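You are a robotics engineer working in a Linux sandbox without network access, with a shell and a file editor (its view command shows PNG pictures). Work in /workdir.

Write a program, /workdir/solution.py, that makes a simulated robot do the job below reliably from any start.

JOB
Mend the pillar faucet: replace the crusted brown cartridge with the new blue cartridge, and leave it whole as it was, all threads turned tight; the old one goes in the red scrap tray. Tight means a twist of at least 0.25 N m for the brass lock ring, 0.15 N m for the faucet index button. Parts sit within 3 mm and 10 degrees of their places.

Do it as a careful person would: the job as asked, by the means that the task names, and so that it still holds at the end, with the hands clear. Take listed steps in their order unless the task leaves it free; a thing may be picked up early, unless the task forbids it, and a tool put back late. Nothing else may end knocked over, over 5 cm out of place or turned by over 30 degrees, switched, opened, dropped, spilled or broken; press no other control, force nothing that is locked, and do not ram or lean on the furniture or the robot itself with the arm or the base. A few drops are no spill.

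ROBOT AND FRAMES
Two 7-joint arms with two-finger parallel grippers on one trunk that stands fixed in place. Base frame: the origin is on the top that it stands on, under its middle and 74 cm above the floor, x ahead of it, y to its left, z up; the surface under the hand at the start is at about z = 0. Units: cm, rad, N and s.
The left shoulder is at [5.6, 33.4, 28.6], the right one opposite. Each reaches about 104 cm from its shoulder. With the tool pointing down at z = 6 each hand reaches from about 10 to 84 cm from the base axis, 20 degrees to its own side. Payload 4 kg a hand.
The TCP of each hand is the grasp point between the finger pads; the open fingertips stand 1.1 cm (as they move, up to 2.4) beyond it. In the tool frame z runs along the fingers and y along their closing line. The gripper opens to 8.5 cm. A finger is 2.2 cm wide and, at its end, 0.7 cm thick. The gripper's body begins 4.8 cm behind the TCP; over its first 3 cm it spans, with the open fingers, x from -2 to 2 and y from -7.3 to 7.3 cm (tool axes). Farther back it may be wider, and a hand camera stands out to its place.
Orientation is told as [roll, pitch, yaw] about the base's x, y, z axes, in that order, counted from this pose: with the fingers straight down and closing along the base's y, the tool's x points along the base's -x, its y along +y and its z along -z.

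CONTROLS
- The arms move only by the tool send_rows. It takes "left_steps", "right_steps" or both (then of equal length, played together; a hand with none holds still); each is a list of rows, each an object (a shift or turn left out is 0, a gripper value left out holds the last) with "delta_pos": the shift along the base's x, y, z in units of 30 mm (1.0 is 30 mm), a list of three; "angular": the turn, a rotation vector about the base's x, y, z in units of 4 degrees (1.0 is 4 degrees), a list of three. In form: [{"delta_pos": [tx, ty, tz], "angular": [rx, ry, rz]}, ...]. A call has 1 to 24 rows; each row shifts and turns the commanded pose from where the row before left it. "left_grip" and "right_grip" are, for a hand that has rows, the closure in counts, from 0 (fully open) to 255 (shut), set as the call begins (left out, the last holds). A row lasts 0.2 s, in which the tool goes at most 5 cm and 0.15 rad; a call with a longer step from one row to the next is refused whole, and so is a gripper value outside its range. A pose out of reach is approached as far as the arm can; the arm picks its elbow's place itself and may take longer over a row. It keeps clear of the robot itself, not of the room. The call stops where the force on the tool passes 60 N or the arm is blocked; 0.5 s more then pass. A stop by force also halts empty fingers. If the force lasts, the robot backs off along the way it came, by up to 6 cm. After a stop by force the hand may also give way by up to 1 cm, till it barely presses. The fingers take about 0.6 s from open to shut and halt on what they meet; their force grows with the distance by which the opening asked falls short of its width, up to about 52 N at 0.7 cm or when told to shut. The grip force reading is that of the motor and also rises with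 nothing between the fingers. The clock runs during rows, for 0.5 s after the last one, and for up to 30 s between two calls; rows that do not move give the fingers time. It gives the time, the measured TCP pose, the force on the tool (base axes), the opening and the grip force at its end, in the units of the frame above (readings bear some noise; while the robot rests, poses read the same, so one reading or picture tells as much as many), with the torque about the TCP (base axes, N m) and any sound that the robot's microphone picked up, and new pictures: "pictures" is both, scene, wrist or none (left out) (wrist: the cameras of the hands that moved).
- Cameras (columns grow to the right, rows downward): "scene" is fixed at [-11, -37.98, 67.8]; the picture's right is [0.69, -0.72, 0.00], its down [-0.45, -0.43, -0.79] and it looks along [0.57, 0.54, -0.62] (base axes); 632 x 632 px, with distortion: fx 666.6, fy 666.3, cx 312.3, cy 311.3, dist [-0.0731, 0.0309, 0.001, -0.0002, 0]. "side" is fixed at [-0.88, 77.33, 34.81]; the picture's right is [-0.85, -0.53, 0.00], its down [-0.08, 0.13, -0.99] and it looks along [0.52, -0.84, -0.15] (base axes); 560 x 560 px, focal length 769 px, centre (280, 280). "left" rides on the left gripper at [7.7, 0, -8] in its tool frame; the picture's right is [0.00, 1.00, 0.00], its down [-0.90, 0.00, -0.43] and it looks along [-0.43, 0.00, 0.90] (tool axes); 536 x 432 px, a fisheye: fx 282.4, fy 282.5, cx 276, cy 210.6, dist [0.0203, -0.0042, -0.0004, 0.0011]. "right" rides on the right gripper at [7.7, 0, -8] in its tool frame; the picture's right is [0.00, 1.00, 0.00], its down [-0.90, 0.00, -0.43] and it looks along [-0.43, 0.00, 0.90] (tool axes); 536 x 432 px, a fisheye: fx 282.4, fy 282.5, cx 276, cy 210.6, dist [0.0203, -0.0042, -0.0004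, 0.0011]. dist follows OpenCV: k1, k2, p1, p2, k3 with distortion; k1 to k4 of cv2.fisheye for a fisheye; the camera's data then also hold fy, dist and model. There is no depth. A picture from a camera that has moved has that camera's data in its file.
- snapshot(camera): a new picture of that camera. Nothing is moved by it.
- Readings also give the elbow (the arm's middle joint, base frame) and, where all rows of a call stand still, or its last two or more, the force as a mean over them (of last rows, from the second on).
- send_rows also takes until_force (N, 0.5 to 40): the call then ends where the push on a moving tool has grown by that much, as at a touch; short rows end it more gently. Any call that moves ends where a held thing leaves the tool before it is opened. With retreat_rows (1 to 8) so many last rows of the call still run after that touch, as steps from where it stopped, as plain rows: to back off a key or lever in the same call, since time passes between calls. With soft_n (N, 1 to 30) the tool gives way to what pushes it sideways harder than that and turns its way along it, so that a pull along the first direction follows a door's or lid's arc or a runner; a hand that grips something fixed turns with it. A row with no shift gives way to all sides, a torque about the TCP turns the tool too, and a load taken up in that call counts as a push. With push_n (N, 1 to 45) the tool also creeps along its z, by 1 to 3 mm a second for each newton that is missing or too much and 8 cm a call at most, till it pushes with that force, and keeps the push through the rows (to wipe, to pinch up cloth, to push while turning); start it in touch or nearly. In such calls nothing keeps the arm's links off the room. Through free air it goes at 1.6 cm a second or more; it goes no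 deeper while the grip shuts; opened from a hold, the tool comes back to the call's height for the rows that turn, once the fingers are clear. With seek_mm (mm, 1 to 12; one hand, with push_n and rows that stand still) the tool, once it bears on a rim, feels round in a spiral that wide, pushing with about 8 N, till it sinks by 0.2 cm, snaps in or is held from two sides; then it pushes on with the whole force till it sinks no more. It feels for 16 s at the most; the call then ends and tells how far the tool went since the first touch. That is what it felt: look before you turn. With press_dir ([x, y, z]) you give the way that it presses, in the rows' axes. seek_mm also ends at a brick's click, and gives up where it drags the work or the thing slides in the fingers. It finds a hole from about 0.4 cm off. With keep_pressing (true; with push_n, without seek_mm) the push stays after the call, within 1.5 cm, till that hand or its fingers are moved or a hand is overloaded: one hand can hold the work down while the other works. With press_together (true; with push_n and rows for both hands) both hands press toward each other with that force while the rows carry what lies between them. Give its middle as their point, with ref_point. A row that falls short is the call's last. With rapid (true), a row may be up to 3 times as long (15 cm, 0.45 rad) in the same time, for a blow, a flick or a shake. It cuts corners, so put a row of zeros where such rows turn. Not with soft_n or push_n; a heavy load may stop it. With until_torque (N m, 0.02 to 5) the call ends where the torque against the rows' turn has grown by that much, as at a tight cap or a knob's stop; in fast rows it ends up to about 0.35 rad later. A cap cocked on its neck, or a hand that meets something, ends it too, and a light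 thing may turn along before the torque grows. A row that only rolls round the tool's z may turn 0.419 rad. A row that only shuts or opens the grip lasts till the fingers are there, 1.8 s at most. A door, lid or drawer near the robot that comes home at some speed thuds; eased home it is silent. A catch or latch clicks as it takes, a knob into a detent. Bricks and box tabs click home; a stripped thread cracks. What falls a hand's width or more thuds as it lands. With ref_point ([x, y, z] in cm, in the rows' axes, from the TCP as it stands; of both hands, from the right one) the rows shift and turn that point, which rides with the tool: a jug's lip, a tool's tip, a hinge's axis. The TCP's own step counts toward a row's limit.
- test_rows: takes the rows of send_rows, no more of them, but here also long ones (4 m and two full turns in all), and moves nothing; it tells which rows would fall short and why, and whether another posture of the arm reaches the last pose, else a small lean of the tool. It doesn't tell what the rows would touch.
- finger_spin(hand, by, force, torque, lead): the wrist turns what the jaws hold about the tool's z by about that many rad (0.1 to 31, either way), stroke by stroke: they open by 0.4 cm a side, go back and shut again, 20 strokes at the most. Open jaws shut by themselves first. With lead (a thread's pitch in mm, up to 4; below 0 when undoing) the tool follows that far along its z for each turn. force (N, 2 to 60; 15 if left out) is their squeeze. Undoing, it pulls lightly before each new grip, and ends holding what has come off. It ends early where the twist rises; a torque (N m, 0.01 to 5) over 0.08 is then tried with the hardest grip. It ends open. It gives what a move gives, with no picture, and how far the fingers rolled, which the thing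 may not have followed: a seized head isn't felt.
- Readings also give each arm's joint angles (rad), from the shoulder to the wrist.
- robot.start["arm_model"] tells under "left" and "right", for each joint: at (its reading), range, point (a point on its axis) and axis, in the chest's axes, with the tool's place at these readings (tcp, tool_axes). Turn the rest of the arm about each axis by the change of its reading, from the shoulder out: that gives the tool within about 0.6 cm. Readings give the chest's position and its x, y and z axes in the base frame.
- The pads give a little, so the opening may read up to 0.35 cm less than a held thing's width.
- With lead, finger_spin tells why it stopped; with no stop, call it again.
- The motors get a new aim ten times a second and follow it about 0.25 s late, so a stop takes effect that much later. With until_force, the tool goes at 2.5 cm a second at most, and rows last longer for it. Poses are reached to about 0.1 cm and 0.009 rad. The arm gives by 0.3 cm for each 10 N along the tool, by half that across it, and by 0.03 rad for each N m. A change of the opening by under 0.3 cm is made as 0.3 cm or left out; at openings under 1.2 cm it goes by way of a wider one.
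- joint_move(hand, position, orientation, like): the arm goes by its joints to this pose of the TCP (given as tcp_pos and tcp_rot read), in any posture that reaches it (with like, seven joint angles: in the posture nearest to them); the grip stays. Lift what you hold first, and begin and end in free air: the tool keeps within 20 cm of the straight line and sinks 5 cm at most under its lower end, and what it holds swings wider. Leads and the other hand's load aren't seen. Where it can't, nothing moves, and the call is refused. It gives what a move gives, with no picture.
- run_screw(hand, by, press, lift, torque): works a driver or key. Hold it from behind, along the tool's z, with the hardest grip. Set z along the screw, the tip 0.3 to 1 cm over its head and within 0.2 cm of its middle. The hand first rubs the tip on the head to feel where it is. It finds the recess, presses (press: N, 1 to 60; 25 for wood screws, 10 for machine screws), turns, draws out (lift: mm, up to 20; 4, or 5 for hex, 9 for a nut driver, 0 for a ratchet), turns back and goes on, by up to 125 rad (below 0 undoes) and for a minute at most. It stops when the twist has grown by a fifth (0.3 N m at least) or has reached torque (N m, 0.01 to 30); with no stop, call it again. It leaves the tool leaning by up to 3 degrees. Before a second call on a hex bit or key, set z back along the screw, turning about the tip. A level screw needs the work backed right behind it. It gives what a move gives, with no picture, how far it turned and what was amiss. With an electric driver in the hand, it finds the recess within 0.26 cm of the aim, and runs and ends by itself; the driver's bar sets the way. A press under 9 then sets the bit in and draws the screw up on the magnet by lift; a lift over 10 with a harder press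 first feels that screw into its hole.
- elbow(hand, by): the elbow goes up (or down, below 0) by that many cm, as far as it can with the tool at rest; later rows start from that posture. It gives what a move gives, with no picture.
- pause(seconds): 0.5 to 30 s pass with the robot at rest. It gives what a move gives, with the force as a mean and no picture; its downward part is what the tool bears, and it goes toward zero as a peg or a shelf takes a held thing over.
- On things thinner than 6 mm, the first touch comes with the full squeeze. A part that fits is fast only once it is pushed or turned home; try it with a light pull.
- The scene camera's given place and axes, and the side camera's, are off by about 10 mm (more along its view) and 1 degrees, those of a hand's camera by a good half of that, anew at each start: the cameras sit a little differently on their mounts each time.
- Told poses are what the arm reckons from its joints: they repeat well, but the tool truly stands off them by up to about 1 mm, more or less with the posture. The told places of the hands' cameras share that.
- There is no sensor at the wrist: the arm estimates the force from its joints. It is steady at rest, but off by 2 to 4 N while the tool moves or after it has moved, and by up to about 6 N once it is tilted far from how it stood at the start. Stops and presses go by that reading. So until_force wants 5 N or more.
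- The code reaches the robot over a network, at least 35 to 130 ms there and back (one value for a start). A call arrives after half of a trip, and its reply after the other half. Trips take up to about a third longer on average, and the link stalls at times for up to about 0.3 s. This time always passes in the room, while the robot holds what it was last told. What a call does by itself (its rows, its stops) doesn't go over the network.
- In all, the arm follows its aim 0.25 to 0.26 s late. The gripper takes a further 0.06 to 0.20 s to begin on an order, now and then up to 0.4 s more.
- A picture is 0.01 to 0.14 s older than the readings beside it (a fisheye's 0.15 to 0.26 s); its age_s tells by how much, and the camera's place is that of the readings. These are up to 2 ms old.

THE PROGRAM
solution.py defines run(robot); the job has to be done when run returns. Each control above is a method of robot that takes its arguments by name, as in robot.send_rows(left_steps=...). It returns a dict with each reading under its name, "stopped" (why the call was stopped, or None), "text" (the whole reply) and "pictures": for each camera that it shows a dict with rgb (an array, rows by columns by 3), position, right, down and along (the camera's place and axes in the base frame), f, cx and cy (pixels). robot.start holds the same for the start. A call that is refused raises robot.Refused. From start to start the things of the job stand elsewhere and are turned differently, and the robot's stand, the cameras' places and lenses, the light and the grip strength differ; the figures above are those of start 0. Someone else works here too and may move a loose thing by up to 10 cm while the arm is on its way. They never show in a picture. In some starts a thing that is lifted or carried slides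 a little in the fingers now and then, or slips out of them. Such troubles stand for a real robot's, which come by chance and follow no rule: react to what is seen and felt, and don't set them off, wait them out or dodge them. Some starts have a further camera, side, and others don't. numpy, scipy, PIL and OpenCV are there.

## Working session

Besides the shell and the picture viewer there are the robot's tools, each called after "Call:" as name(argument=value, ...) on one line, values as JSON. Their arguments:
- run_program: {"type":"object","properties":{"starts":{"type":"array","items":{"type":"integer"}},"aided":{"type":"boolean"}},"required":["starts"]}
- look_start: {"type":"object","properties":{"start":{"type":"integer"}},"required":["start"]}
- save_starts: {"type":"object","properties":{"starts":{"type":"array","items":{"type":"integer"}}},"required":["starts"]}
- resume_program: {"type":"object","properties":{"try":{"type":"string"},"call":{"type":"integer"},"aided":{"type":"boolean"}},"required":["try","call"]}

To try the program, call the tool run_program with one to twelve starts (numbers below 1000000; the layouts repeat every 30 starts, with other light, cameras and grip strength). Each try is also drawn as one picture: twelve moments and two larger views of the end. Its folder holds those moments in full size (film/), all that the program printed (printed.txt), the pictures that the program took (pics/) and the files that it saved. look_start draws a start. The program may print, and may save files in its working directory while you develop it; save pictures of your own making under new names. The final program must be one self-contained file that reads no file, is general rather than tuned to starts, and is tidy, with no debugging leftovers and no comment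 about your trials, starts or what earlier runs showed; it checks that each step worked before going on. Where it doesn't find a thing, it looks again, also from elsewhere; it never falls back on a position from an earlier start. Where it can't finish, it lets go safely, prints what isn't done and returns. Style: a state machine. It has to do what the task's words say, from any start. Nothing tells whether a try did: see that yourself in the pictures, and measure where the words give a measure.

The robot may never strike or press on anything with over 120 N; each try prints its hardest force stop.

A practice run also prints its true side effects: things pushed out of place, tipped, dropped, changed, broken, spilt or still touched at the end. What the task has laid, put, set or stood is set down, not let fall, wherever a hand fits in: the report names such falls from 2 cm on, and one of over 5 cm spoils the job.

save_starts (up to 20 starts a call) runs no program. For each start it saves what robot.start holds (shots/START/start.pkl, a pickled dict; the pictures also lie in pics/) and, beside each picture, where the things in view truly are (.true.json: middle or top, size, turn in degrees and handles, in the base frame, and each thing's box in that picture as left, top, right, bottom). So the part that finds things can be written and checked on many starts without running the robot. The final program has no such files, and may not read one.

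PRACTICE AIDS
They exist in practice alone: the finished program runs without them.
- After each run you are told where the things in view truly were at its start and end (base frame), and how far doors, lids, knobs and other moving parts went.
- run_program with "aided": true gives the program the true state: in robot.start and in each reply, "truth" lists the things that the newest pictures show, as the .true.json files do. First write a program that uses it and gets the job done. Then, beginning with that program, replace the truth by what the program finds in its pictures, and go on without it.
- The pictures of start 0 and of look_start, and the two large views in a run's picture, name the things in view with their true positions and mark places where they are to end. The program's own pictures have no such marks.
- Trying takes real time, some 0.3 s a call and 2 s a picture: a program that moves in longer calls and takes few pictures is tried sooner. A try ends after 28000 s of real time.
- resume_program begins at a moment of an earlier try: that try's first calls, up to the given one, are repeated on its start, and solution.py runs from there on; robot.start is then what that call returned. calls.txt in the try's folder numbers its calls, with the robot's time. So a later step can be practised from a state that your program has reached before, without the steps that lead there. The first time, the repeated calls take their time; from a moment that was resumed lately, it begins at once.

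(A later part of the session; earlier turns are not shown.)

View /tmp/a.png

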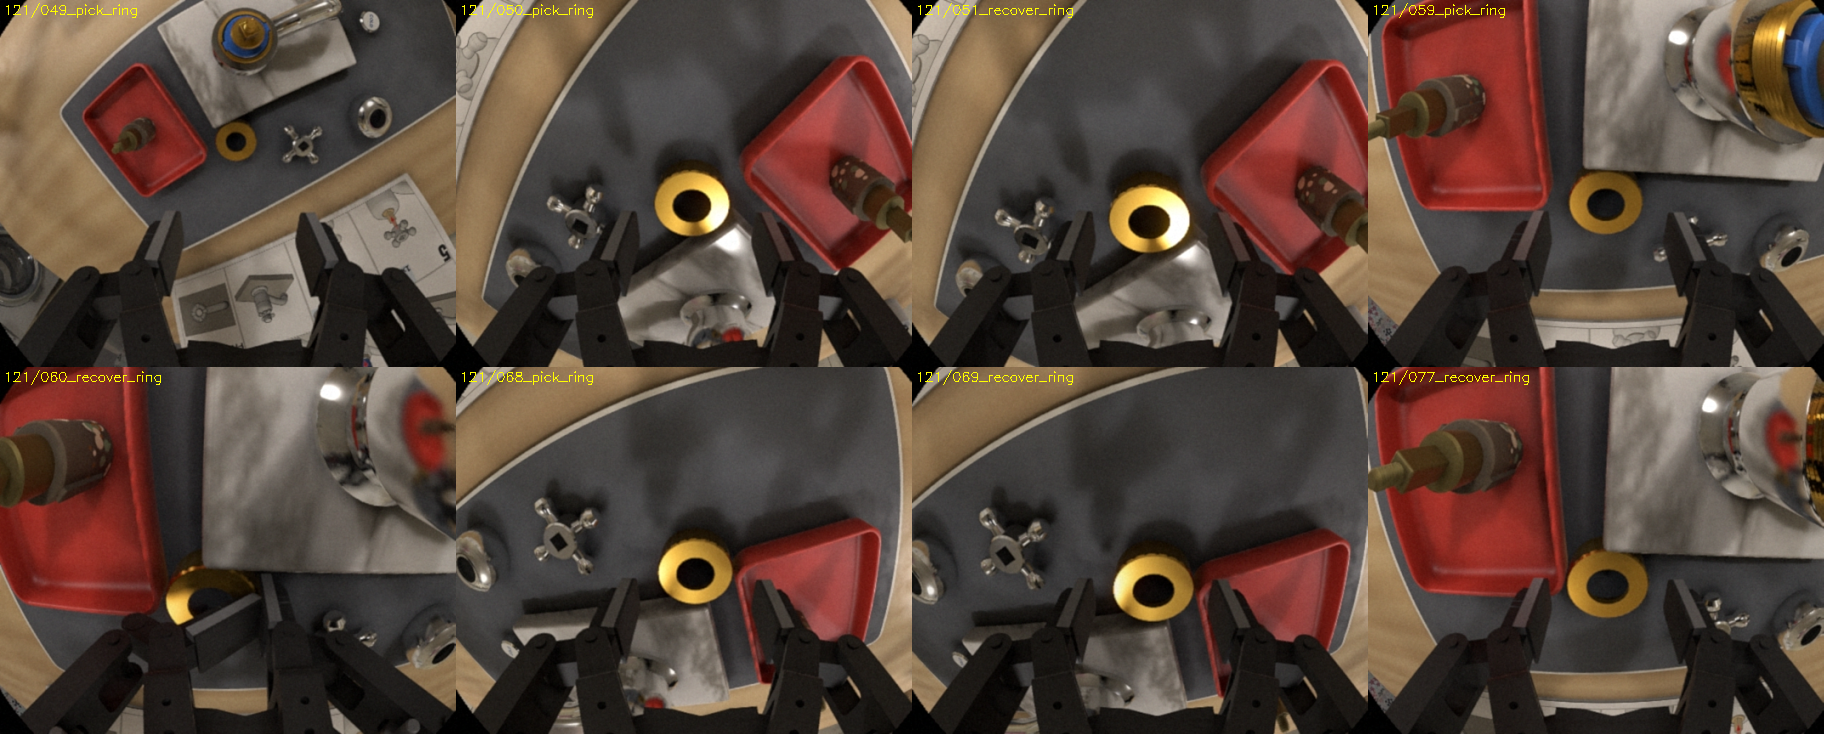

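```bash
cd /workdir && ls && wc -l src/* solution.py && ls runs | tail -30
```

```text
build.sh
dev
final.sh
pics
runs
shots
solution.py
src
src_aided
start0
tabl.py
v
    98 src/a_head.py
   231 src/b_arm.py
   233 src/c_eye.py
   159 src/c_sight.py
   153 src/d_room.py
   677 src/e_job.py
  1493 solution.py
  3044 total
049_start133
049_start134
049_start135
049_start136
050_start130
051_start133
052_start137
052_start138
052_start139
052_start140
052_start141
052_start142
052_start143
052_start144
052_start145
052_start146
052_start147
052_start148
053_start121
053_start124
053_start126
053_start129
053_start130
053_start133
053_start135
053_start138
053_start141
053_start143
053_start147
053_start148
```

```bash
cd /workdir && cat src/a_head.py src/b_arm.py src/d_room.py
```

```text
"""Replaces the cartridge of a pillar faucet.

The right arm and its hand camera do the work. The left arm holds the faucet down against a pull,
and helps to stand up a part that has fallen over.
Units are cm, rad, N and N m in the base frame. A hand works with its fingers down;
"yaw" is its turn about the vertical, at which the camera sits on the side yaw + pi.
"""
import math
from dataclasses import dataclass, replace
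from enum import Enum, auto
from itertools import chain, product

import cv2
import numpy as np
from scipy.optimize import least_squares
from scipy.spatial.transform import Rotation
import pickle, traceback  # DEV


def LOG(*a):  # DEV
    with open('my_log.txt', 'a') as f: print(*a, file=f)  # DEV


@dataclass(frozen=True)
class Part:
    label: str
    radius: float       # of its outline
    height: float
    seat: float         # height of its foot in the whole faucet
    hold: float         # TCP over its foot while it is held
    width: float        # between the fingers while it is held
    opening: float      # of the fingers on their way to it
    face: float         # height over its foot of the face on which the fingertips feel and press it
    straddle: float     # opening of the fingers for that
    pitch: float = 0.0  # of its thread
    twist: float = 0.0  # to which it is tightened


PARTS = {
    'button': Part('index button', 1.3, 1.4, 13.7, 2.7, 2.55, 4.4, 1.4, 1.4, pitch=0.15, twist=0.27),
    'handle': Part('cross handle', 2.9, 1.8, 11.9, 2.55, 3.81, 6.5, 1.8, 1.4),
    'shroud': Part('bell shroud', 2.55, 3.0, 8.8, 2.35, 5.05, 6.8, 3.0, 2.4),
    'ring': Part('lock ring', 2.25, 1.8, 9.0, 2.45, 4.37, 6.0, 1.8, 2.8, pitch=0.2, twist=0.5),
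    'old': Part('old cartridge', 1.65, 7.9, 6.8, 6.1, 2.1, 4.0, 5.0, 1.4),
    'new': Part('new cartridge', 1.65, 7.9, 6.8, 7.5, 0.88, 3.0, 5.0, 1.4),
}
CARTRIDGES = ('old', 'new')
BY_COLLAR = PARTS['old']
BY_BODY = replace(BY_COLLAR, hold=2.7, width=3.15, opening=4.8)    # a lying cartridge
BODY_RADIUS, BODY_MIDDLE, COLLAR_MIDDLE = 1.5, 1.75, 4.25
THREAD_TURNS = 4
STUD_TOP, NECK_TOP, SPOUT_TOP = 14.7, 10.0, 7.5
BOARD_TOP, BOARD_HALF = 0.8, (26.5, 13.5)
BLOCK_TOP, BLOCK_HALF, BLOCK_SHIFT = 2.8, (8.5, 6.2), 2.0
TRAY_FLOOR, TRAY_RIM, TRAY_HALF = 1.2, 3.2, (5.0, 6.5)
TRAVEL_HEIGHT = 19.5


class Trouble(Exception):
    """A step did not go as it should."""


class Dropped(Trouble):
    """The held part has left the fingers."""


class Barred(Trouble):
    """The hand cannot take the pose that has this place and yaw."""

    def __init__(self, why, xy, yaw):
        super().__init__(why)
        self.place = np.array(xy[:2]), yaw


def wrap(angle, period=2 * math.pi):
    return (angle + period / 2) % period - period / 2


def heading(angle):
    return np.array([math.cos(angle), math.sin(angle)])


def bearing(vector):
    return np.arctan2(vector[..., 1], vector[..., 0])


def distance(a, b):
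    """Level distance between places."""
    return np.linalg.norm(np.asarray(a)[..., :2] - np.asarray(b)[..., :2], axis=-1)


def turned(points, angle):
    """Points (x, y) turned about the origin."""
    return np.asarray(points) @ np.array([heading(angle), heading(angle + math.pi / 2)])


def at(xy, z):
    return np.array([xy[0], xy[1], z], float)


# ---------------------------------------------------------------------------- arm

TOOL_DOWN = np.diag([-1.0, 1.0, -1.0])
UP = np.array([0.0, 0.0, 1.0])
LEFT = np.array([0.0, 1.0, 0.0])
STILL = (np.zeros(3), np.zeros(3))
UPRIGHT = np.zeros(3)
SHOULDERS = {'right': np.array([6.0, -33.0, 28.6]), 'left': np.array([6.0, 33.0, 28.6])}
SHOULDER_TO_WRIST, WRIST_TO_TCP, TCP_TO_TIPS = 71.5, 31.0, 2.36
LEAST_REACH, MOST_REACH = 27.0, 67.0
FINGER_HALF_WIDTH = 1.1
YAW_RANGE = 2.5


def tool_axes(yaw, lean=UPRIGHT):
    """Axes of a tool that is turned by yaw and then tipped by the rotation vector lean."""
    return (Rotation.from_rotvec(lean) * Rotation.from_euler('z', yaw)).as_matrix() @ TOOL_DOWN


def turn_between(axes_from, axes_to):
    return Rotation.from_matrix(axes_to @ axes_from.T).as_rotvec()


def free_yaw(xy):
    """The yaw at which the right arm's last joint is in the middle of its range."""
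    return bearing(np.asarray(xy)[..., :2] - SHOULDERS['right'][:2]) - math.pi


def within_range(xy, yaws):
    """Those of the yaws that the right hand can take at this place, as it counts them."""
    middle = free_yaw(xy)
    return [middle + wrap(yaw - middle) for yaw in yaws if abs(wrap(yaw - middle)) < YAW_RANGE]


def tipped(yaw, angle):
    """The lean that tips a hand about its closing line, away from its camera."""
    return angle * at(heading(yaw + math.pi / 2), 0.0)


def lean_to_reach(xy):
    """The right hand stands upright, unless the place is so far that its wrist has to stay nearer."""
    shoulder = SHOULDERS['right']
    for angle in np.arange(0.0, 0.6, 0.1):
        if math.hypot(distance(xy, shoulder) - WRIST_TO_TCP * math.sin(angle),
                      TRAVEL_HEIGHT + WRIST_TO_TCP * math.cos(angle) - shoulder[2]) < SHOULDER_TO_WRIST:
            return tipped(free_yaw(xy), angle)
    raise Trouble('a place is out of reach')


class Arm:
    """One arm. Rows count from the commanded pose, so it keeps track of that: aim and aim_axes."""

    def __init__(self, robot, hand):
        self.robot, self.hand, self.reply = robot, hand, robot.start
        self.sounds = ''
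        self.held_width = None
        self.yaw, self.lean = 0.0, UPRIGHT
        self.aim_at_measured()

    def read(self, name):
        return np.array(self.reply[f'{self.hand}_{name}'], float)

    @property
    def pos(self):
        return self.read('tcp_pos')

    @property
    def axes(self):
        return Rotation.from_euler('xyz', self.read('tcp_rot')).as_matrix() @ TOOL_DOWN

    @property
    def width(self):
        return float(self.read('gripper_width'))

    @property
    def holding(self):
        return self.held_width is not None

    @property
    def push(self):
        """Force with which the tool presses down."""
        return self.read('contact_force')[2]

    @property
    def twist(self):
        """Torque with which the tool turns clockwise, seen from above."""
        return self.read('ft_torque')[2]

    def aim_at_measured(self, roll=0.0):
        """Takes over the measured pose; roll is about how far the last joint has turned meanwhile."""
        self.aim, self.aim_axes = self.pos, self.axes
        axis = np.cross(UP, -self.aim_axes[:, 2])
        sine = np.linalg.norm(axis)
        lean = axis * math.atan2(sine, -self.aim_axes[2, 2]) / max(sine, 1e-9)
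        if np.linalg.norm(lean - self.lean) > 0.03:
            self.lean = lean if np.linalg.norm(lean) > 0.03 else UPRIGHT
        level = Rotation.from_rotvec(-self.lean).as_matrix() @ self.aim_axes
        self.yaw += roll + wrap(bearing(-level[:2, 0]) - self.yaw - roll)

    def call(self, control, **arguments):
        """Runs a control; true if the arm got where it was sent."""
        last_joint = self.read('joint angles')[6]
        try:
            self.reply = getattr(self.robot, control)(**arguments)
        except self.robot.Refused as refusal:
            raise Trouble(f'a move was refused: {refusal}') from None
        self.log(control)  # DEV
        text, stopped = self.reply['text'], self.reply['stopped'] or ''
        self.sounds += ' '.join(line for line in text.split('\n') if line.startswith('heard'))
        lost = self.holding and ('left the tool' in stopped or self.width < self.held_width - 0.45)
        short = bool(stopped) or (control == 'send_rows' and 'out of reach' in text)
        if lost or (short and "on the row's line" not in stopped):
            self.aim_at_measured(self.read('joint angles')[6] - last_joint)
        if lost:
            self.held_width = None
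            raise Dropped('the part slipped out of the fingers')
        return not short

    def log(self, control):  # DEV
        r = self.reply; h = self.hand  # DEV
        LOG(f"[{r['time']:.1f}] {h[0]} {getattr(self, 'note', '') or control}: p={r[h+'_tcp_pos']} rot={r[h+'_tcp_rot']} F={r[h+'_contact_force']} Tz={r[h+'_ft_torque'][2]} w={r[h+'_gripper_width']} gf={r[h+'_grip_force']} j7={r[h+'_joint angles'][6]} e={np.round(r[h+'_elbow']).astype(int).tolist()}".replace(', ', ' '))  # DEV
        self.note = ''  # DEV
        for l in r['text'].split('\n'):  # DEV
            if not l.startswith(('left_', 'right_', 'time', 'chest')) and 'joints allow' not in l and control != 'elbow': LOG('     |', l[:150])  # DEV

    def play(self, rows, opening=None, **options):
        """Plays rows of (shift, turn); true if all of them ran to their end."""
        if opening is not None:
            options[f'{self.hand}_grip'] = int(round(np.clip(255 - opening / 8.5 * 252, 0, 255)))
            self.held_width = None
        for first in range(0, len(rows), 24):
            some = rows[first:first + 24]
            options[f'{self.hand}_steps'] = [{'delta_pos': (shift / 3).tolist(), 'angular': (turn / math.radians(4)).tolist()}
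                                             for shift, turn in some]
            self.note = f"n={len(some)} d={np.round(sum(p[0] for p in some), 2).tolist()} w={sum(p[1] for p in some)[2]:.2f} o={opening}"  # DEV
            if not self.call('send_rows', **options):
                if "on the row's line" in (self.reply['stopped'] or ''):
                    along = some[0][0] / (np.linalg.norm(some[0][0]) + 1e-9)
                    self.aim = self.aim + along * np.dot(self.pos - self.aim, along)
                    if np.linalg.norm(turn_between(self.axes, self.aim_axes)) > 0.012:
                        self.aim_axes = self.axes
                return False
            for shift, turn in some:
                self.aim = self.aim + shift
                self.aim_axes = Rotation.from_rotvec(turn).as_matrix() @ self.aim_axes
        return True

    def move(self, target=None, yaw=None, lean=None, step=4.0, rest=0, **options):
        """Goes in a straight line; what is left out stays as it is commanded. True if it got there."""
        target = self.aim if target is None else np.asarray(target, float)
        yaw = self.yaw if yaw is None else yaw
        lean = self.lean if lean is None else lean
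        for _ in range(3):
            if self.play(self.rows_to(target, yaw, lean, step) + [STILL] * rest, **options):
                self.yaw, self.lean = yaw, lean
                return True
            if 'left the tool' not in (self.reply['stopped'] or ''):
                break
        return False

    def rows_to(self, target, yaw, lean, step):
        shift, roll = target - self.aim, yaw - self.yaw
        tip = np.linalg.norm(lean - self.lean) + np.linalg.norm(turn_between(self.aim_axes, tool_axes(self.yaw, self.lean)))
        only_roll = np.linalg.norm(shift[:2]) + tip + np.linalg.norm(lean) < 1e-6 and abs(shift[2]) < 0.035 * abs(roll)
        most_turn = 0.41 if only_roll else 0.14
        count = max(1, math.ceil(np.linalg.norm(shift) / step - 1e-6), math.ceil((abs(roll) + tip) / most_turn))
        poses = [self.aim_axes] + [tool_axes(self.yaw + roll * k / count, self.lean + (lean - self.lean) * k / count)
                                   for k in range(1, count + 1)]
        return [(shift / count, turn_between(a, b)) for a, b in zip(poses, poses[1:])]

    def rise(self, by, **options):
        return self.move(self.aim + by * UP, **options)

    def withdraw(self):
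        """Backs out along the fingers; an upright hand goes up to where it is over everything."""
        way = 9.0 if np.any(self.lean) else max(30.0 - self.aim[2], 0.0)
        self.move(self.aim - way * self.aim_axes[:, 2], step=1.5)

    def rest(self):
        self.play([STILL] * 3)

    def set_fingers(self, opening):
        self.play([STILL], opening)

    def seize(self, part, tolerance=0.3):
        self.set_fingers(0.0)
        if abs(self.width - part.width) > tolerance:
            raise Trouble('the fingers did not close on the part')
        self.held_width = self.width

    def touch_down(self, lowest, force=6.0, step=0.2):
        """Goes down until it touches; false if nothing was met above the height lowest."""
        return not self.move(at(self.aim, lowest), step=step, until_force=force)

    def settle(self, target):
        """Takes out what is left between the measured pose and the commanded one; the aim then counts as the target."""
        for _ in range(2):
            miss = target - self.pos
            askew = np.linalg.norm(turn_between(self.axes, self.aim_axes)) > 0.007
            if np.linalg.norm(miss[:2]) < 0.08 and abs(miss[2]) < 0.15 and not askew:
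                break
            if askew:
                self.aim_axes = self.axes
            self.move(self.aim + miss * (0.7 if np.linalg.norm(miss) < 0.25 else 1.0), rest=1)
        if np.linalg.norm(target - self.pos) > 0.35:
            raise Barred('the hand does not get to its place', target, self.yaw)
        self.aim = np.array(target)

    def reach(self, target, yaw=None, lean=None, **options):
        """Goes to a pose through free air and ends with the elbow up."""
        yaw = self.yaw if yaw is None else yaw
        lean = self.lean if lean is None else lean
        shoulder = SHOULDERS[self.hand]
        for _ in range(4):
            arrived = self.move(target, yaw, lean, **options)
            if not arrived and self.reply['stopped']:
                raise Barred(self.reply['stopped'], target, yaw)
            side = heading(bearing(self.pos - WRIST_TO_TCP * self.axes[:, 2] - shoulder) + math.pi / 2)
            if abs(np.dot((self.read('elbow') - shoulder)[:2], side)) > 8.0:
                self.call('elbow', hand=self.hand, by=40)
                self.aim = self.pos
            if arrived:
                return
        raise Barred('a place is out of reach', target, yaw)

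    def take_posture(self, target, yaw, joints):
        self.call('joint_move', hand=self.hand, position=list(target), orientation=[0.0, 0.0, yaw], like=list(joints))
        self.yaw = yaw
        self.aim_at_measured()


# ---------------------------------------------------------------------------- room to work

ALL_YAWS = np.arange(12) * math.pi / 6
FINE_YAWS = np.arange(24) * math.pi / 12
ROBOT_POSTS = [((0.0, 0.0), 7.0), (SHOULDERS['left'], 8.0), (SHOULDERS['right'], 8.0)]
BACKDROP = [(5.0, 1.5), (12.0, 4.0), (math.inf, 8.0)]   # leaflet and towel rail: height, distance behind the board
HOLDING_SPOT, HOLDING_LEAN, HOLDING_WAY = (6.5, 4.5), 0.47, 7.0     # of the left fingertips on the block


@dataclass
class Pose:
    xy: np.ndarray
    yaw: float = 0.0

    def place(self, points):
        return self.xy + turned(points, self.yaw)

    def local(self, points):
        return turned(np.asarray(points) - self.xy, -self.yaw)


def box_distance(points, half):
    """Signed distance of points from a rectangle round the origin."""
    over = np.abs(points) - half
    return np.linalg.norm(np.maximum(over, 0), axis=-1) + np.minimum(over.max(axis=-1), 0)


def hand_shape(opening):
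    """The hand as upright cylinders: (toward the camera, sideways, lower end over the fingertips, radius)."""
    shape = [(7.7, 0.0, 7.9, 2.8), (0.0, 0.0, 9.9, 4.5), (4.5, 0.0, 10.4, 2.5), (0.0, 0.0, 33.0, 5.0)]
    for side in (-1, 1):
        shape += [(along, side * (opening / 2 + 0.5), 0.0, 0.75) for along in (-0.55, 0.55)]
        shape += [(0.0, side * (opening / 2 + 1.4), 3.6, 1.5),
                  (0.0, side * (opening / 4 + 3.3), 6.4, 2.0), (0.0, side * 2.0, 6.9, 2.0)]
    return np.array(shape)


class Bench:
    """Where things were last seen. The faucet's yaw is that of its spout, the board's that of its length."""

    def __init__(self):
        self.board = self.faucet = self.tray = None
        self.loose = {}
        self.mounted = []   # parts on the faucet, but for the one in turn
        self.barred = []    # poses that the hand could not take

    def off_block(self, points):
        return box_distance(self.faucet.local(points) - (BLOCK_SHIFT, 0.0), BLOCK_HALF)

    def floor(self, xy):
        """Height of the surface on which a thing at this place stands."""
        if self.off_block(xy) < 0:
            return BLOCK_TOP
        if self.tray and box_distance(self.tray.local(xy), TRAY_HALF) < 0:
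            return TRAY_FLOOR
        return BOARD_TOP if box_distance(self.board.local(xy), BOARD_HALF) < 0 else 0.0

    def gaps(self, points, without=None):
        """For each obstacle, its top and the distance of the points from it."""
        from_pillar = distance(points, self.faucet.xy)
        found = [(PARTS[name].seat + PARTS[name].height, from_pillar - (0.7 if name in CARTRIDGES else PARTS[name].radius))
                 for name in self.mounted]
        found += [(NECK_TOP, from_pillar - 2.8),
                  (SPOUT_TOP, box_distance(self.faucet.local(points) - (5.0, 0.0), (5.0, 1.2))),
                  (BLOCK_TOP, self.off_block(points))]
        found += [(top, self.board.local(points)[..., 1] + BOARD_HALF[1] + behind) for top, behind in BACKDROP]
        found += [(math.inf, distance(points, place) - radius) for place, radius in ROBOT_POSTS]
        if self.tray:
            found.append((TRAY_RIM, np.abs(box_distance(self.tray.local(points), TRAY_HALF))))
        return found + [(self.floor(pose.xy) + PARTS[name].height, distance(points, pose.xy) - PARTS[name].radius)
                        for name, pose in self.loose.items() if name != without]

    def clearance(self, xy, height, yaw, opening, without=None, lean=UPRIGHT):
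        """Least gap between the hand and the things while its TCP comes down to this height."""
        shape = hand_shape(opening)
        ends = (Rotation.from_rotvec(lean) * Rotation.from_euler('z', yaw + math.pi)).apply(shape[:, :3])
        gaps = [np.where(height - TCP_TO_TIPS + ends[:, 2] < top + 0.3, gap - shape[:, 3], np.inf).min(axis=-1)
                for top, gap in self.gaps(np.asarray(xy)[..., None, :] + ends[:, :2], without)]
        return np.min(gaps + [distance(xy, pose.xy) - 3.0 for pose in self.barred if abs(wrap(yaw - pose.yaw)) < 0.5], axis=0)

    def way_is_clear(self, start, end):
        """Whether the hand can go straight from one pose to the other at the height of travel."""
        way = zip(np.linspace(start.xy, end.xy, 21)[1:-1], np.linspace(start.yaw, end.yaw, 21)[1:-1])
        return all(self.clearance(xy, TRAVEL_HEIGHT, yaw, 6.0) > -0.5 for xy, yaw in way)

    def best_yaw(self, xy, height, options, opening, without=None):
        """Of the options, a yaw that leaves the hand room and has the camera toward the robot if it can."""
        return max(within_range(xy, options),
                   key=lambda yaw: min(self.clearance(xy, height, yaw, opening, without), 2.0) - 0.2 * abs(yaw + 0.5))

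    def best_lean(self, xy, height, opening, without):
        """Yaw and lean for a narrow place. The hand tips toward its camera where that gives it room."""
        options = [(yaw, tipped(yaw, -angle)) for angle in (0.0, 0.25, 0.45) for yaw in within_range(xy, FINE_YAWS)]
        return max(options, key=lambda option: min(self.clearance(xy, height, option[0], opening, without, option[1]), 1.5)
                   - 1.2 * np.linalg.norm(option[1]) - 0.05 * abs(option[0] + 0.5))

    def holding_pose(self):
        """Place of the left fingertips on the block, on either side of the spout, and yaw and lean of that hand."""
        options = []
        for side, aside in product((-1, 1), np.arange(-0.45, 1.3, 0.15)):
            yaw = self.faucet.yaw + math.pi - aside
            lean = tipped(yaw, -HOLDING_LEAN)
            along = tool_axes(yaw, lean)[:, 2]
            tips = at(self.faucet.place(np.multiply(HOLDING_SPOT, (1, side))) + heading(yaw), BLOCK_TOP + 1.0)
            room = min(min(self.clearance(place[:2], place[2] + TCP_TO_TIPS, yaw, 0.0, lean=lean),
                           (np.linalg.norm(place - (TCP_TO_TIPS + WRIST_TO_TCP) * along - SHOULDERS['left']) - LEAST_REACH) / 3)
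                       for place in (tips, tips - HOLDING_WAY * along))
            options.append((min(room, 1.0) - 0.1 * abs(aside - 0.5), tips, yaw, lean))
        return max(options, key=lambda option: option[0])[1:]

    def open_yaws(self, xy, height, opening, without=None):
        """The yaws, in fine steps, at which the hand has room over this place."""
        return [yaw for yaw in within_range(xy, FINE_YAWS) if self.clearance(xy, height, yaw, opening, without) > 0.5]

    def vantage(self, xy):
        """The nearest place toward the board's middle over which the hand can turn freely."""
        places = np.linspace(xy, self.board.xy, 20)
        return next((place for place in places if LEAST_REACH < distance(place, SHOULDERS['right']) < MOST_REACH - 1.0
                     and len(self.open_yaws(place, TRAVEL_HEIGHT, 6.8)) >= 12), places[-1])

    def spot_scores(self, spots, name, yaws, lean=UPRIGHT, hand='right', slack=0.0):
        """How good each spot is for the part to stand on and be taken from again; -inf where it can't."""
        part = PARTS[name]
        off_tray = box_distance(self.tray.local(spots), TRAY_HALF)
        off_barred = [distance(spots, pose.xy) for pose in self.barred]
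        room = np.min([off_tray, *off_barred, *(gap for _, gap in self.gaps(spots, name))], axis=0) - part.radius
        gap = np.max([np.where((hand == 'left') | (np.abs(wrap(yaw - free_yaw(spots))) < YAW_RANGE),
                               self.clearance(spots, BOARD_TOP + part.hold, yaw, part.opening, name, lean), -np.inf)
                      for yaw in yaws], axis=0)
        if name == 'new':
            room_to_look = np.minimum(distance(spots, SHOULDERS['left']), 22.0)
        else:
            room_to_look = np.minimum(distance(spots, self.loose['new'].xy), 10.0) if 'new' in self.loose else 0.0
        wrists = spots - WRIST_TO_TCP * tool_axes(0.0, lean)[:2, 2]
        reaches = [distance(wrists, SHOULDERS[hand]), distance(spots, SHOULDERS['right'])]
        near, far = np.min(reaches, axis=0), np.max(reaches, axis=0)
        score = (np.minimum(room, 3.2) + np.minimum(gap, 1.8) + 0.5 * room_to_look
                 - 2.0 * np.maximum(far - MOST_REACH + 2.0, 0) - 0.02 * distance(spots, self.faucet.xy))
        return np.where((room > 0.7 - slack) & (gap > 0.5 - slack) & (near > LEAST_REACH) & (far < MOST_REACH), score, -np.inf)

    def tray_spot(self):
        """The tray's middle, or a little beyond it where the arm would have to fold too far."""
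        outward = self.tray.xy - SHOULDERS['right'][:2]
        return self.tray.xy + np.clip(LEAST_REACH - np.linalg.norm(outward), 0.0, 2.0) * heading(bearing(outward))

    def free_spot(self, name, yaws, lean=UPRIGHT, hand='right'):
        spots = self.board.place(np.stack(np.meshgrid(np.arange(-22.5, 23), np.arange(-9.5, 10)), axis=-1).reshape(-1, 2))
        scores = self.spot_scores(spots, name, yaws, lean, hand)
        if scores.max() == -np.inf:
            raise Trouble('there is no free place on the board')
        return spots[np.argmax(scores)]
```

```bash
cd /workdir && sed -n 1,360p src/e_job.py
```

```text
# ---------------------------------------------------------------------------- job

HELPER_REST = (36.0, 60.0, 36.0)
HELPER_POSTURE = (-1.47, 0.93, -1.96, 1.42, 0.94, 1.97, 1.93)
HELPER_YAWS = np.arange(3, 8) * math.pi / 6
WORK_POSTURE = (0.91, 0.4, -0.22, 1.32, 0.09, 1.43, 2.01)
LOOKOUTS = [((29.0, 8.0, 32.0), 0.0), ((33.0, -6.0, 30.0), -0.6), ((31.0, 20.0, 30.0), 0.3), ((27.0, 6.0, 32.0), -2.6)]
MEETING = np.array([37.0, 0.0, 33.0])
POINTING_LEFT = np.array([math.pi / 2, 0.0, 0.0])
TAKE_OFF_ORDER = ('button', 'handle', 'shroud', 'ring', 'old')
FIT_ORDER = ('new', 'ring', 'shroud', 'handle', 'button')
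TIGHT_FITS = {'shroud': 2.0, 'old': 3.8, 'new': 3.8}    # how far they are pulled
STROKE = 2.0
TIGHTENING_TURN = 0.17      # by which a threaded part ends farther round than it was set on
MOST_SLIDE = 1.1    # of a part in the fingers
GRIP_ANGLES = {'handle': math.pi / 4 + np.arange(4) * math.pi / 2, 'new': np.arange(4) * math.pi / 2}
MOST_TRIES = 8      # of one state with one part


class State(Enum):
    SURVEY = auto()         # find the faucet, calibrate the camera on it, find the other things
    TAKE_OFF = auto()       # unscrew or pull the part off the faucet
    PUT_AWAY = auto()       # stand the held part on the board, the old cartridge in the tray
    PICK = auto()           # take the part from where it stands
    PLACE = auto()          # lower the held part onto the faucet
    FASTEN = auto()         # screw or press it home and check that
    RECOVER = auto()        # after trouble: get the hands free
    LOCATE = auto()         # search for the part and see which way up it is
    PICK_FALLEN = auto()    # take a part that lies on its side or head
    HAND_OVER = auto()      # pass it to the left hand
    STAND_UP = auto()       # the left hand stands it on its foot
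    FINISH = auto()
    GIVE_UP = auto()


class Job:
    """The state machine. Each state's method returns the next state; trouble leads to RECOVER."""

    def __init__(self, robot):
        self.arm, self.helper = Arm(robot, 'right'), Arm(robot, 'left')
        self.eye, self.bench = Eye(self.arm), Bench()
        self.to_take_off, self.to_fit = list(TAKE_OFF_ORDER), list(FIT_ORDER)
        self.loosened = set()           # threaded parts that may sit on the faucet without being screwed on
        self.lettering = None           # of the button, as it shows on the whole faucet
        self.held_yaw = 0.0             # of the hand against the held part
        self.held_offset = np.zeros(3)  # of the TCP from the place under the held part
        self.begin_part()

    def begin_part(self):
        self.history, self.trouble = [], 'no step gets further'
        self.fallen = False             # the part is not on its foot
        self.missed = []                # places at which a check did not see it
        self.bench.barred = []
        self.bench.mounted = self.to_take_off[1:] or [name for name in FIT_ORDER if name not in self.to_fit]

    def run(self):
        state = State.SURVEY
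        while state:
            self.eye.tag = f'{state.name.lower()}_{self.name}'; LOG('==', self.eye.tag)  # DEV
            self.history.append(state)
            try:
                state = getattr(self, state.name.lower())()
            except Trouble as trouble:
                LOG('!!', state.name, self.name, trouble); 'test' in str(trouble) or print('!!', state.name, self.name, str(trouble)[:40])  # DEV
                state, self.trouble = State.RECOVER, trouble
                if isinstance(trouble, Barred):
                    self.bench.barred.append(Pose(*trouble.place))
            if self.history.count(state) >= MOST_TRIES:
                state = State.GIVE_UP

    @property
    def name(self):
        """The part in hand or next in turn."""
        return next(iter(self.to_take_off + self.to_fit), None)

    @property
    def part(self):
        return PARTS[self.name]

    @property
    def round_grip(self):
        """How the part is held where its turn doesn't matter."""
        return BY_COLLAR if self.name in CARTRIDGES else self.part

    def came_from(self, state):
        return self.history[-2:-1] == [state]

    def next_part(self):
        (self.to_take_off or self.to_fit).pop(0)
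        self.begin_part()
        return State.TAKE_OFF if self.to_take_off else State.PICK if self.to_fit else State.FINISH

    # ------------------------------------------------------------------------ moving and looking

    def travel(self, target, yaw, lean=UPRIGHT, opening=None):
        """Goes up, over and down; near the robot or the leaflet it turns the hand over the board's middle."""
        arm = self.arm
        level = arm.aim[2]
        if distance(arm.aim, target) > 2.0 or abs(yaw - arm.yaw) > 0.2:
            level = max(TRAVEL_HEIGHT, target[2])
            if arm.aim[2] < level - 0.1:
                arm.reach(at(arm.aim, level))
            if not self.bench.way_is_clear(Pose(arm.aim[:2], arm.yaw), Pose(target[:2], yaw)):
                arm.reach(at(self.bench.board.xy, level))
                arm.reach(arm.aim, yaw, lean)
        arm.reach(at(target, max(level, target[2])), yaw, lean, opening=opening)
        if target[2] < level - 0.1:
            arm.reach(target, step=0.5, until_force=15.0)

    def lookouts(self):
        """Views of the whole bench, each from another place."""
        for place, yaw in LOOKOUTS:
            self.arm.reach(at(self.arm.aim, max(self.arm.aim[2], TRAVEL_HEIGHT)))
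            self.arm.reach(place, yaw, UPRIGHT)
            yield self.eye.look()

    def views_around(self, xy, height, options):
        """Views from over one place, at yaws that lie well apart among the options."""
        yaws = [min(options, key=lambda yaw: abs(yaw - self.arm.yaw), default=free_yaw(xy))]
        for _ in range(4):
            apart = [min(abs(wrap(yaw - taken)) for taken in yaws) for yaw in options]
            if max(apart, default=0.0) > 0.7:
                yaws.append(options[int(np.argmax(apart))])
        for yaw in sorted(yaws, reverse=True):
            self.travel(at(xy, height), yaw)
            yield self.eye.look()

    def look_for(self, what, find, views=()):
        """The first pose that find gives, from these views and then from the lookouts."""
        for view in chain(views, self.lookouts()):
            pose = find(view)
            if pose:
                return pose
        raise Trouble(f'the {what} is not to be seen')

    def find_tray(self, view):
        return MARKS['tray'].find(view, BOARD_TOP, Pose(view.place[:2]), 30.0)

    def find_new_cartridge(self, view):
        return find_part(view, self.bench, 'new', Pose(view.place[:2]), 30.0)

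    def keep_track(self, view):
        """Takes in where the things that stand in the hand's way are now."""
        bench = self.bench
        bench.tray = MARKS['tray'].find(view, BOARD_TOP, bench.tray, 12.0, swing=0.7) or bench.tray
        if 'old' not in self.to_take_off:
            bench.loose['old'] = bench.tray
        if 'new' in bench.loose:
            bench.loose['new'] = find_part(view, bench, 'new', bench.loose['new'], 12.0) or bench.loose['new']

    def confirm(self, view, pose, reach=1.5):
        """The loose part's exact pose, which has to be near the given one. The nearer, the less of it need show."""
        look = f'fallen {self.name}' if self.fallen else self.name
        seen = find_part(view, self.bench, look, pose, reach) or find_part(view, self.bench, look, pose, 0.6, slack=0.15)
        if seen is None and any(distance(xy, pose.xy) < 0.5 for xy in self.missed):
            return pose     # a search from all sides has found it here since, so it is this view that hides it
        if seen is None:
            self.missed.append(pose.xy)
            raise Trouble(f'the {self.part.label} is no longer where it was')
        self.bench.loose[self.name] = seen
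        LOG('   seen', self.name, np.round(seen.xy, 2), round(math.degrees(seen.yaw) - 180, 1))  # DEV
        return seen

    def over_faucet(self, turn=None, opening=None):
        """Brings the hand over the pillar and measures the faucet anew. turn: of the hand against the spout."""
        bench, mark = self.bench, MARKS['faucet']

        def yaw():
            middle = free_yaw(bench.faucet.xy)
            return middle if turn is None else middle + wrap(bench.faucet.yaw + turn - middle)
        for _ in range(4):
            last = bench.faucet
            self.travel(at(last.xy, TRAVEL_HEIGHT), yaw(), opening=opening)
            view = self.eye.look()
            bench.faucet = (mark.find(view, BOARD_TOP, last, 1.0, swing=0.06)
                            or self.look_for('faucet', lambda seen: mark.find(seen, BOARD_TOP, last, 14.0, swing=1.0), [view]))
            LOG('   faucet', np.round(bench.faucet.xy, 2), round(math.degrees(bench.faucet.yaw) - 180, 1))  # DEV
            if distance(bench.faucet.xy, self.arm.aim) < 1.0 and abs(bench.faucet.yaw - last.yaw) < 0.1:
                self.keep_track(view)
                return bench.faucet.xy, yaw()
        raise Trouble('the faucet does not stay in its place')

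    def approach_faucet(self):
        """Brings the empty hand over the faucet, turned so that the fingers fit the part on it."""
        spout = self.bench.faucet.yaw
        turn = min(GRIP_ANGLES.get(self.name, [-0.25 - spout]), key=lambda angle: abs(wrap(spout + angle + 0.6)))
        xy, yaw = self.over_faucet(None if self.part.pitch else turn, self.part.opening)
        self.arm.move(at(xy, TRAVEL_HEIGHT), yaw, rest=1)
        self.arm.settle(at(xy, TRAVEL_HEIGHT))

    def close_in(self, target, yaw=None):
        """Lowers the open fingers round a part, feeling for anything in their way."""
        arm = self.arm
        arm.move(at(target, arm.aim[2]), yaw)
        over = at(target, min(target[2] + 1.2, arm.aim[2]))
        if not arm.touch_down(over[2], force=12.0, step=0.5):
            arm.settle(over)
            if not arm.touch_down(target[2], force=10.0, step=0.35) or arm.pos[2] < target[2] + 0.85:
                return
        raise Barred(f'the fingers do not get round the {self.part.label}', target, arm.yaw)

    def set_down(self, arm, target, opening):
        """Stands the held part on what is under it, lets go and rises clear of it."""
        arm.reach(target + 1.3 * UP, step=0.5, until_force=15.0)
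        if not arm.touch_down(target[2] - 1.2):
            raise Trouble(f'there is nothing under the {self.part.label}')
        arm.set_fingers(opening)
        self.bench.loose[self.name] = Pose(target[:2] - self.held_offset[:2], arm.yaw - self.held_yaw)
        arm.move(at(arm.aim, self.bench.floor(target[:2]) + self.part.height + 4.0), step=2.0)

    def park_helper(self):
        helper = self.helper
        if distance(helper.aim, HELPER_REST) < 1.0:
            return
        helper.withdraw()
        if not helper.move(HELPER_REST, lean=UPRIGHT, step=3.0):
            raise Trouble('the left hand does not get out of the way')
        if helper.read('elbow')[1] < 55.0:
            helper.take_posture(HELPER_REST, 1.0, HELPER_POSTURE)

    # ------------------------------------------------------------------------ taking apart

    def survey(self):
        arm, bench = self.arm, self.bench
        self.park_helper()
        arm.take_posture(*LOOKOUTS[0], WORK_POSTURE)
        views = []

        def find_faucet(view):
            views[:] = [view]
            return find_whole_faucet(view, arm.pos[:2])
        faucet = self.look_for('faucet', find_faucet)
        for turn in (2.2, 0.75, -0.75, -2.2):
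            arm.reach(at(faucet.xy, TRAVEL_HEIGHT), free_yaw(faucet.xy) + turn)
            views.append(self.eye.look())
        bench.faucet = self.eye.calibrate(views, faucet)
        crosswise = Pose(faucet.xy, math.pi / 2)
        bench.board = self.look_for('board', lambda view: MARKS['board'].find(view, 0.0, crosswise, 22.0), views[:1])
        self.eye.balance(views, bench.board)
        self.lettering = np.mean([button_face(view, bench.faucet, BUTTON_SEAT) for view in views[1:]], axis=0)
        bench.tray = self.look_for('tray', self.find_tray, views)
        bench.loose['new'] = self.look_for('new cartridge', self.find_new_cartridge, views)
        return State.TAKE_OFF

    def take_off(self):
        arm, part = self.arm, self.part
        self.approach_faucet()
        height = part.seat + part.hold
        if self.name in CARTRIDGES and State.RECOVER in self.history:    # it may be part of the way out
            height += max(self.feel_top(), 0.0)
            arm.move(at(arm.aim, TRAVEL_HEIGHT))
            arm.set_fingers(part.opening)
        self.close_in(at(self.bench.faucet.xy, height))
        if self.name in TIGHT_FITS and len(self.bench.barred) < 3:
            self.hold_down()
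        arm.seize(part)
        self.held_yaw, self.held_offset = arm.yaw - self.bench.faucet.yaw, part.hold * UP
        if part.pitch:
            self.unscrew()
        else:
            self.pull_off()
        if not arm.move(at(arm.aim, TRAVEL_HEIGHT), step=1.5):
            raise Trouble(f'the {part.label} does not come up')
        self.park_helper()
        return State.PUT_AWAY

    def hold_down(self):
        """The left fingertips press on the block beside the spout, so that a pull does not lift the faucet."""
        helper = self.helper
        tips, yaw, lean = self.bench.holding_pose()
        along = tool_axes(yaw, lean)[:, 2]
        target = tips - TCP_TO_TIPS * along + 0.5 * UP
        LOG('   hold', np.round(self.bench.faucet.local(tips[:2]), 1), round(self.bench.faucet.yaw + math.pi - yaw, 2))  # DEV
        helper.reach(helper.aim, yaw, opening=0.0)
        helper.reach(target - HOLDING_WAY * along, yaw, lean, step=3.0)
        helper.reach(target, step=0.5, until_force=15.0)
        unloaded = helper.push
        if not (helper.touch_down(target[2] - 2.0) and helper.rise(-0.8, step=0.15, rest=2) and helper.push - unloaded > 12.0):
            raise Barred('the left hand does not get to hold the block down', target, yaw)
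        self.eye.look()  # DEV

    def unscrew(self):
        """Turns in strokes, following the thread, until a light pull lifts the part."""
        arm, part = self.arm, self.part
        middle, done = arm.yaw, 0.0
        free_height = part.seat + part.hold + THREAD_TURNS * part.pitch + 0.05
        arm.move(yaw=middle + 0.24, step=0.06, rest=2)
        while done < 2 * math.pi * (THREAD_TURNS + 2.5):
            stroke = middle + STROKE - arm.yaw
            climb = np.clip(free_height - arm.aim[2], 0.0, part.pitch * stroke / (2 * math.pi))
            start = arm.yaw
            arm.move(arm.aim + climb * UP, middle + STROKE)
            done += arm.yaw - start
            if done > 2 * math.pi * THREAD_TURNS + 0.3 or self.name in self.loosened:
                before = arm.push
                self.loosened.add(self.name)
                arm.rise(0.4, step=0.2, rest=2)
                if before - arm.push < 6.0:
                    return
                self.loosened.discard(self.name)
                arm.rise(-0.4)
            arm.set_fingers(part.width + 1.1)
            self.held_yaw += middle - STROKE - arm.yaw
            arm.move(yaw=middle - STROKE)
            arm.seize(part)
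        raise Trouble(f'the {part.label} does not come off')

    def pull_off(self):
        """Pulls the part slowly out of its fit. If the load stays, it has not come free."""
        arm = self.arm
        start, unloaded = arm.aim, arm.push
        arm.rise(TIGHT_FITS.get(self.name, 0.8), step=0.1, rest=2)
        if unloaded - arm.push > 10.0:
            arm.move(start, step=0.15, until_force=25.0)
            raise Trouble(f'the {self.part.label} is stuck')

    def put_away(self):
        arm, bench, name, part = self.arm, self.bench, self.name, self.part
        scrap, leaning = name == 'old' and not self.fallen, np.any(arm.lean)
        yaws = [arm.yaw] if leaning else ALL_YAWS
        for _ in range(4):
            xy = bench.tray_spot() if scrap else bench.free_spot(name, yaws, arm.lean)
            target = at(xy, bench.floor(xy)) + self.held_offset
            yaw = arm.yaw if leaning else bench.best_yaw(xy, target[2], yaws, part.opening, name)
            self.travel(at(target, TRAVEL_HEIGHT), yaw, arm.lean)
            view = self.eye.look()
            if scrap:
                bench.tray = self.look_for('tray', self.find_tray, [view])
            self.keep_track(view)
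            if (distance(bench.tray_spot(), xy) < 1.0 if scrap
                    else bench.spot_scores(xy, name, [yaw], arm.lean, slack=0.65) > -np.inf):
                break
        else:
            raise Trouble(f'the place for the {part.label} does not stay free')
        self.set_down(arm, target, max(part.opening, arm.width + 1.0))
        if self.fallen:
            return State.LOCATE
        view = self.eye.look()
        pose = self.confirm(view, bench.loose[name])
        if scrap:
            self.keep_track(view)
            if bench.floor(pose.xy) != TRAY_FLOOR:
                raise Trouble('the old cartridge is not in the tray')
        return self.next_part() if self.to_take_off else State.PICK

    # ------------------------------------------------------------------------ putting together

    def pick(self):
        bench, name, part = self.bench, self.name, self.part
        view = self.look_down_on(bench.loose[name].xy)
        self.keep_track(view)
        pose = self.confirm(view, bench.loose[name], 2.5)
        if np.any(lean_to_reach(pose.xy)):
            return self.fetch(pose)
        floor = bench.floor(pose.xy)
        hover = floor + part.height + 4.0
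        if name == 'new':
            pose = self.study_cartridge(pose, hover)
```

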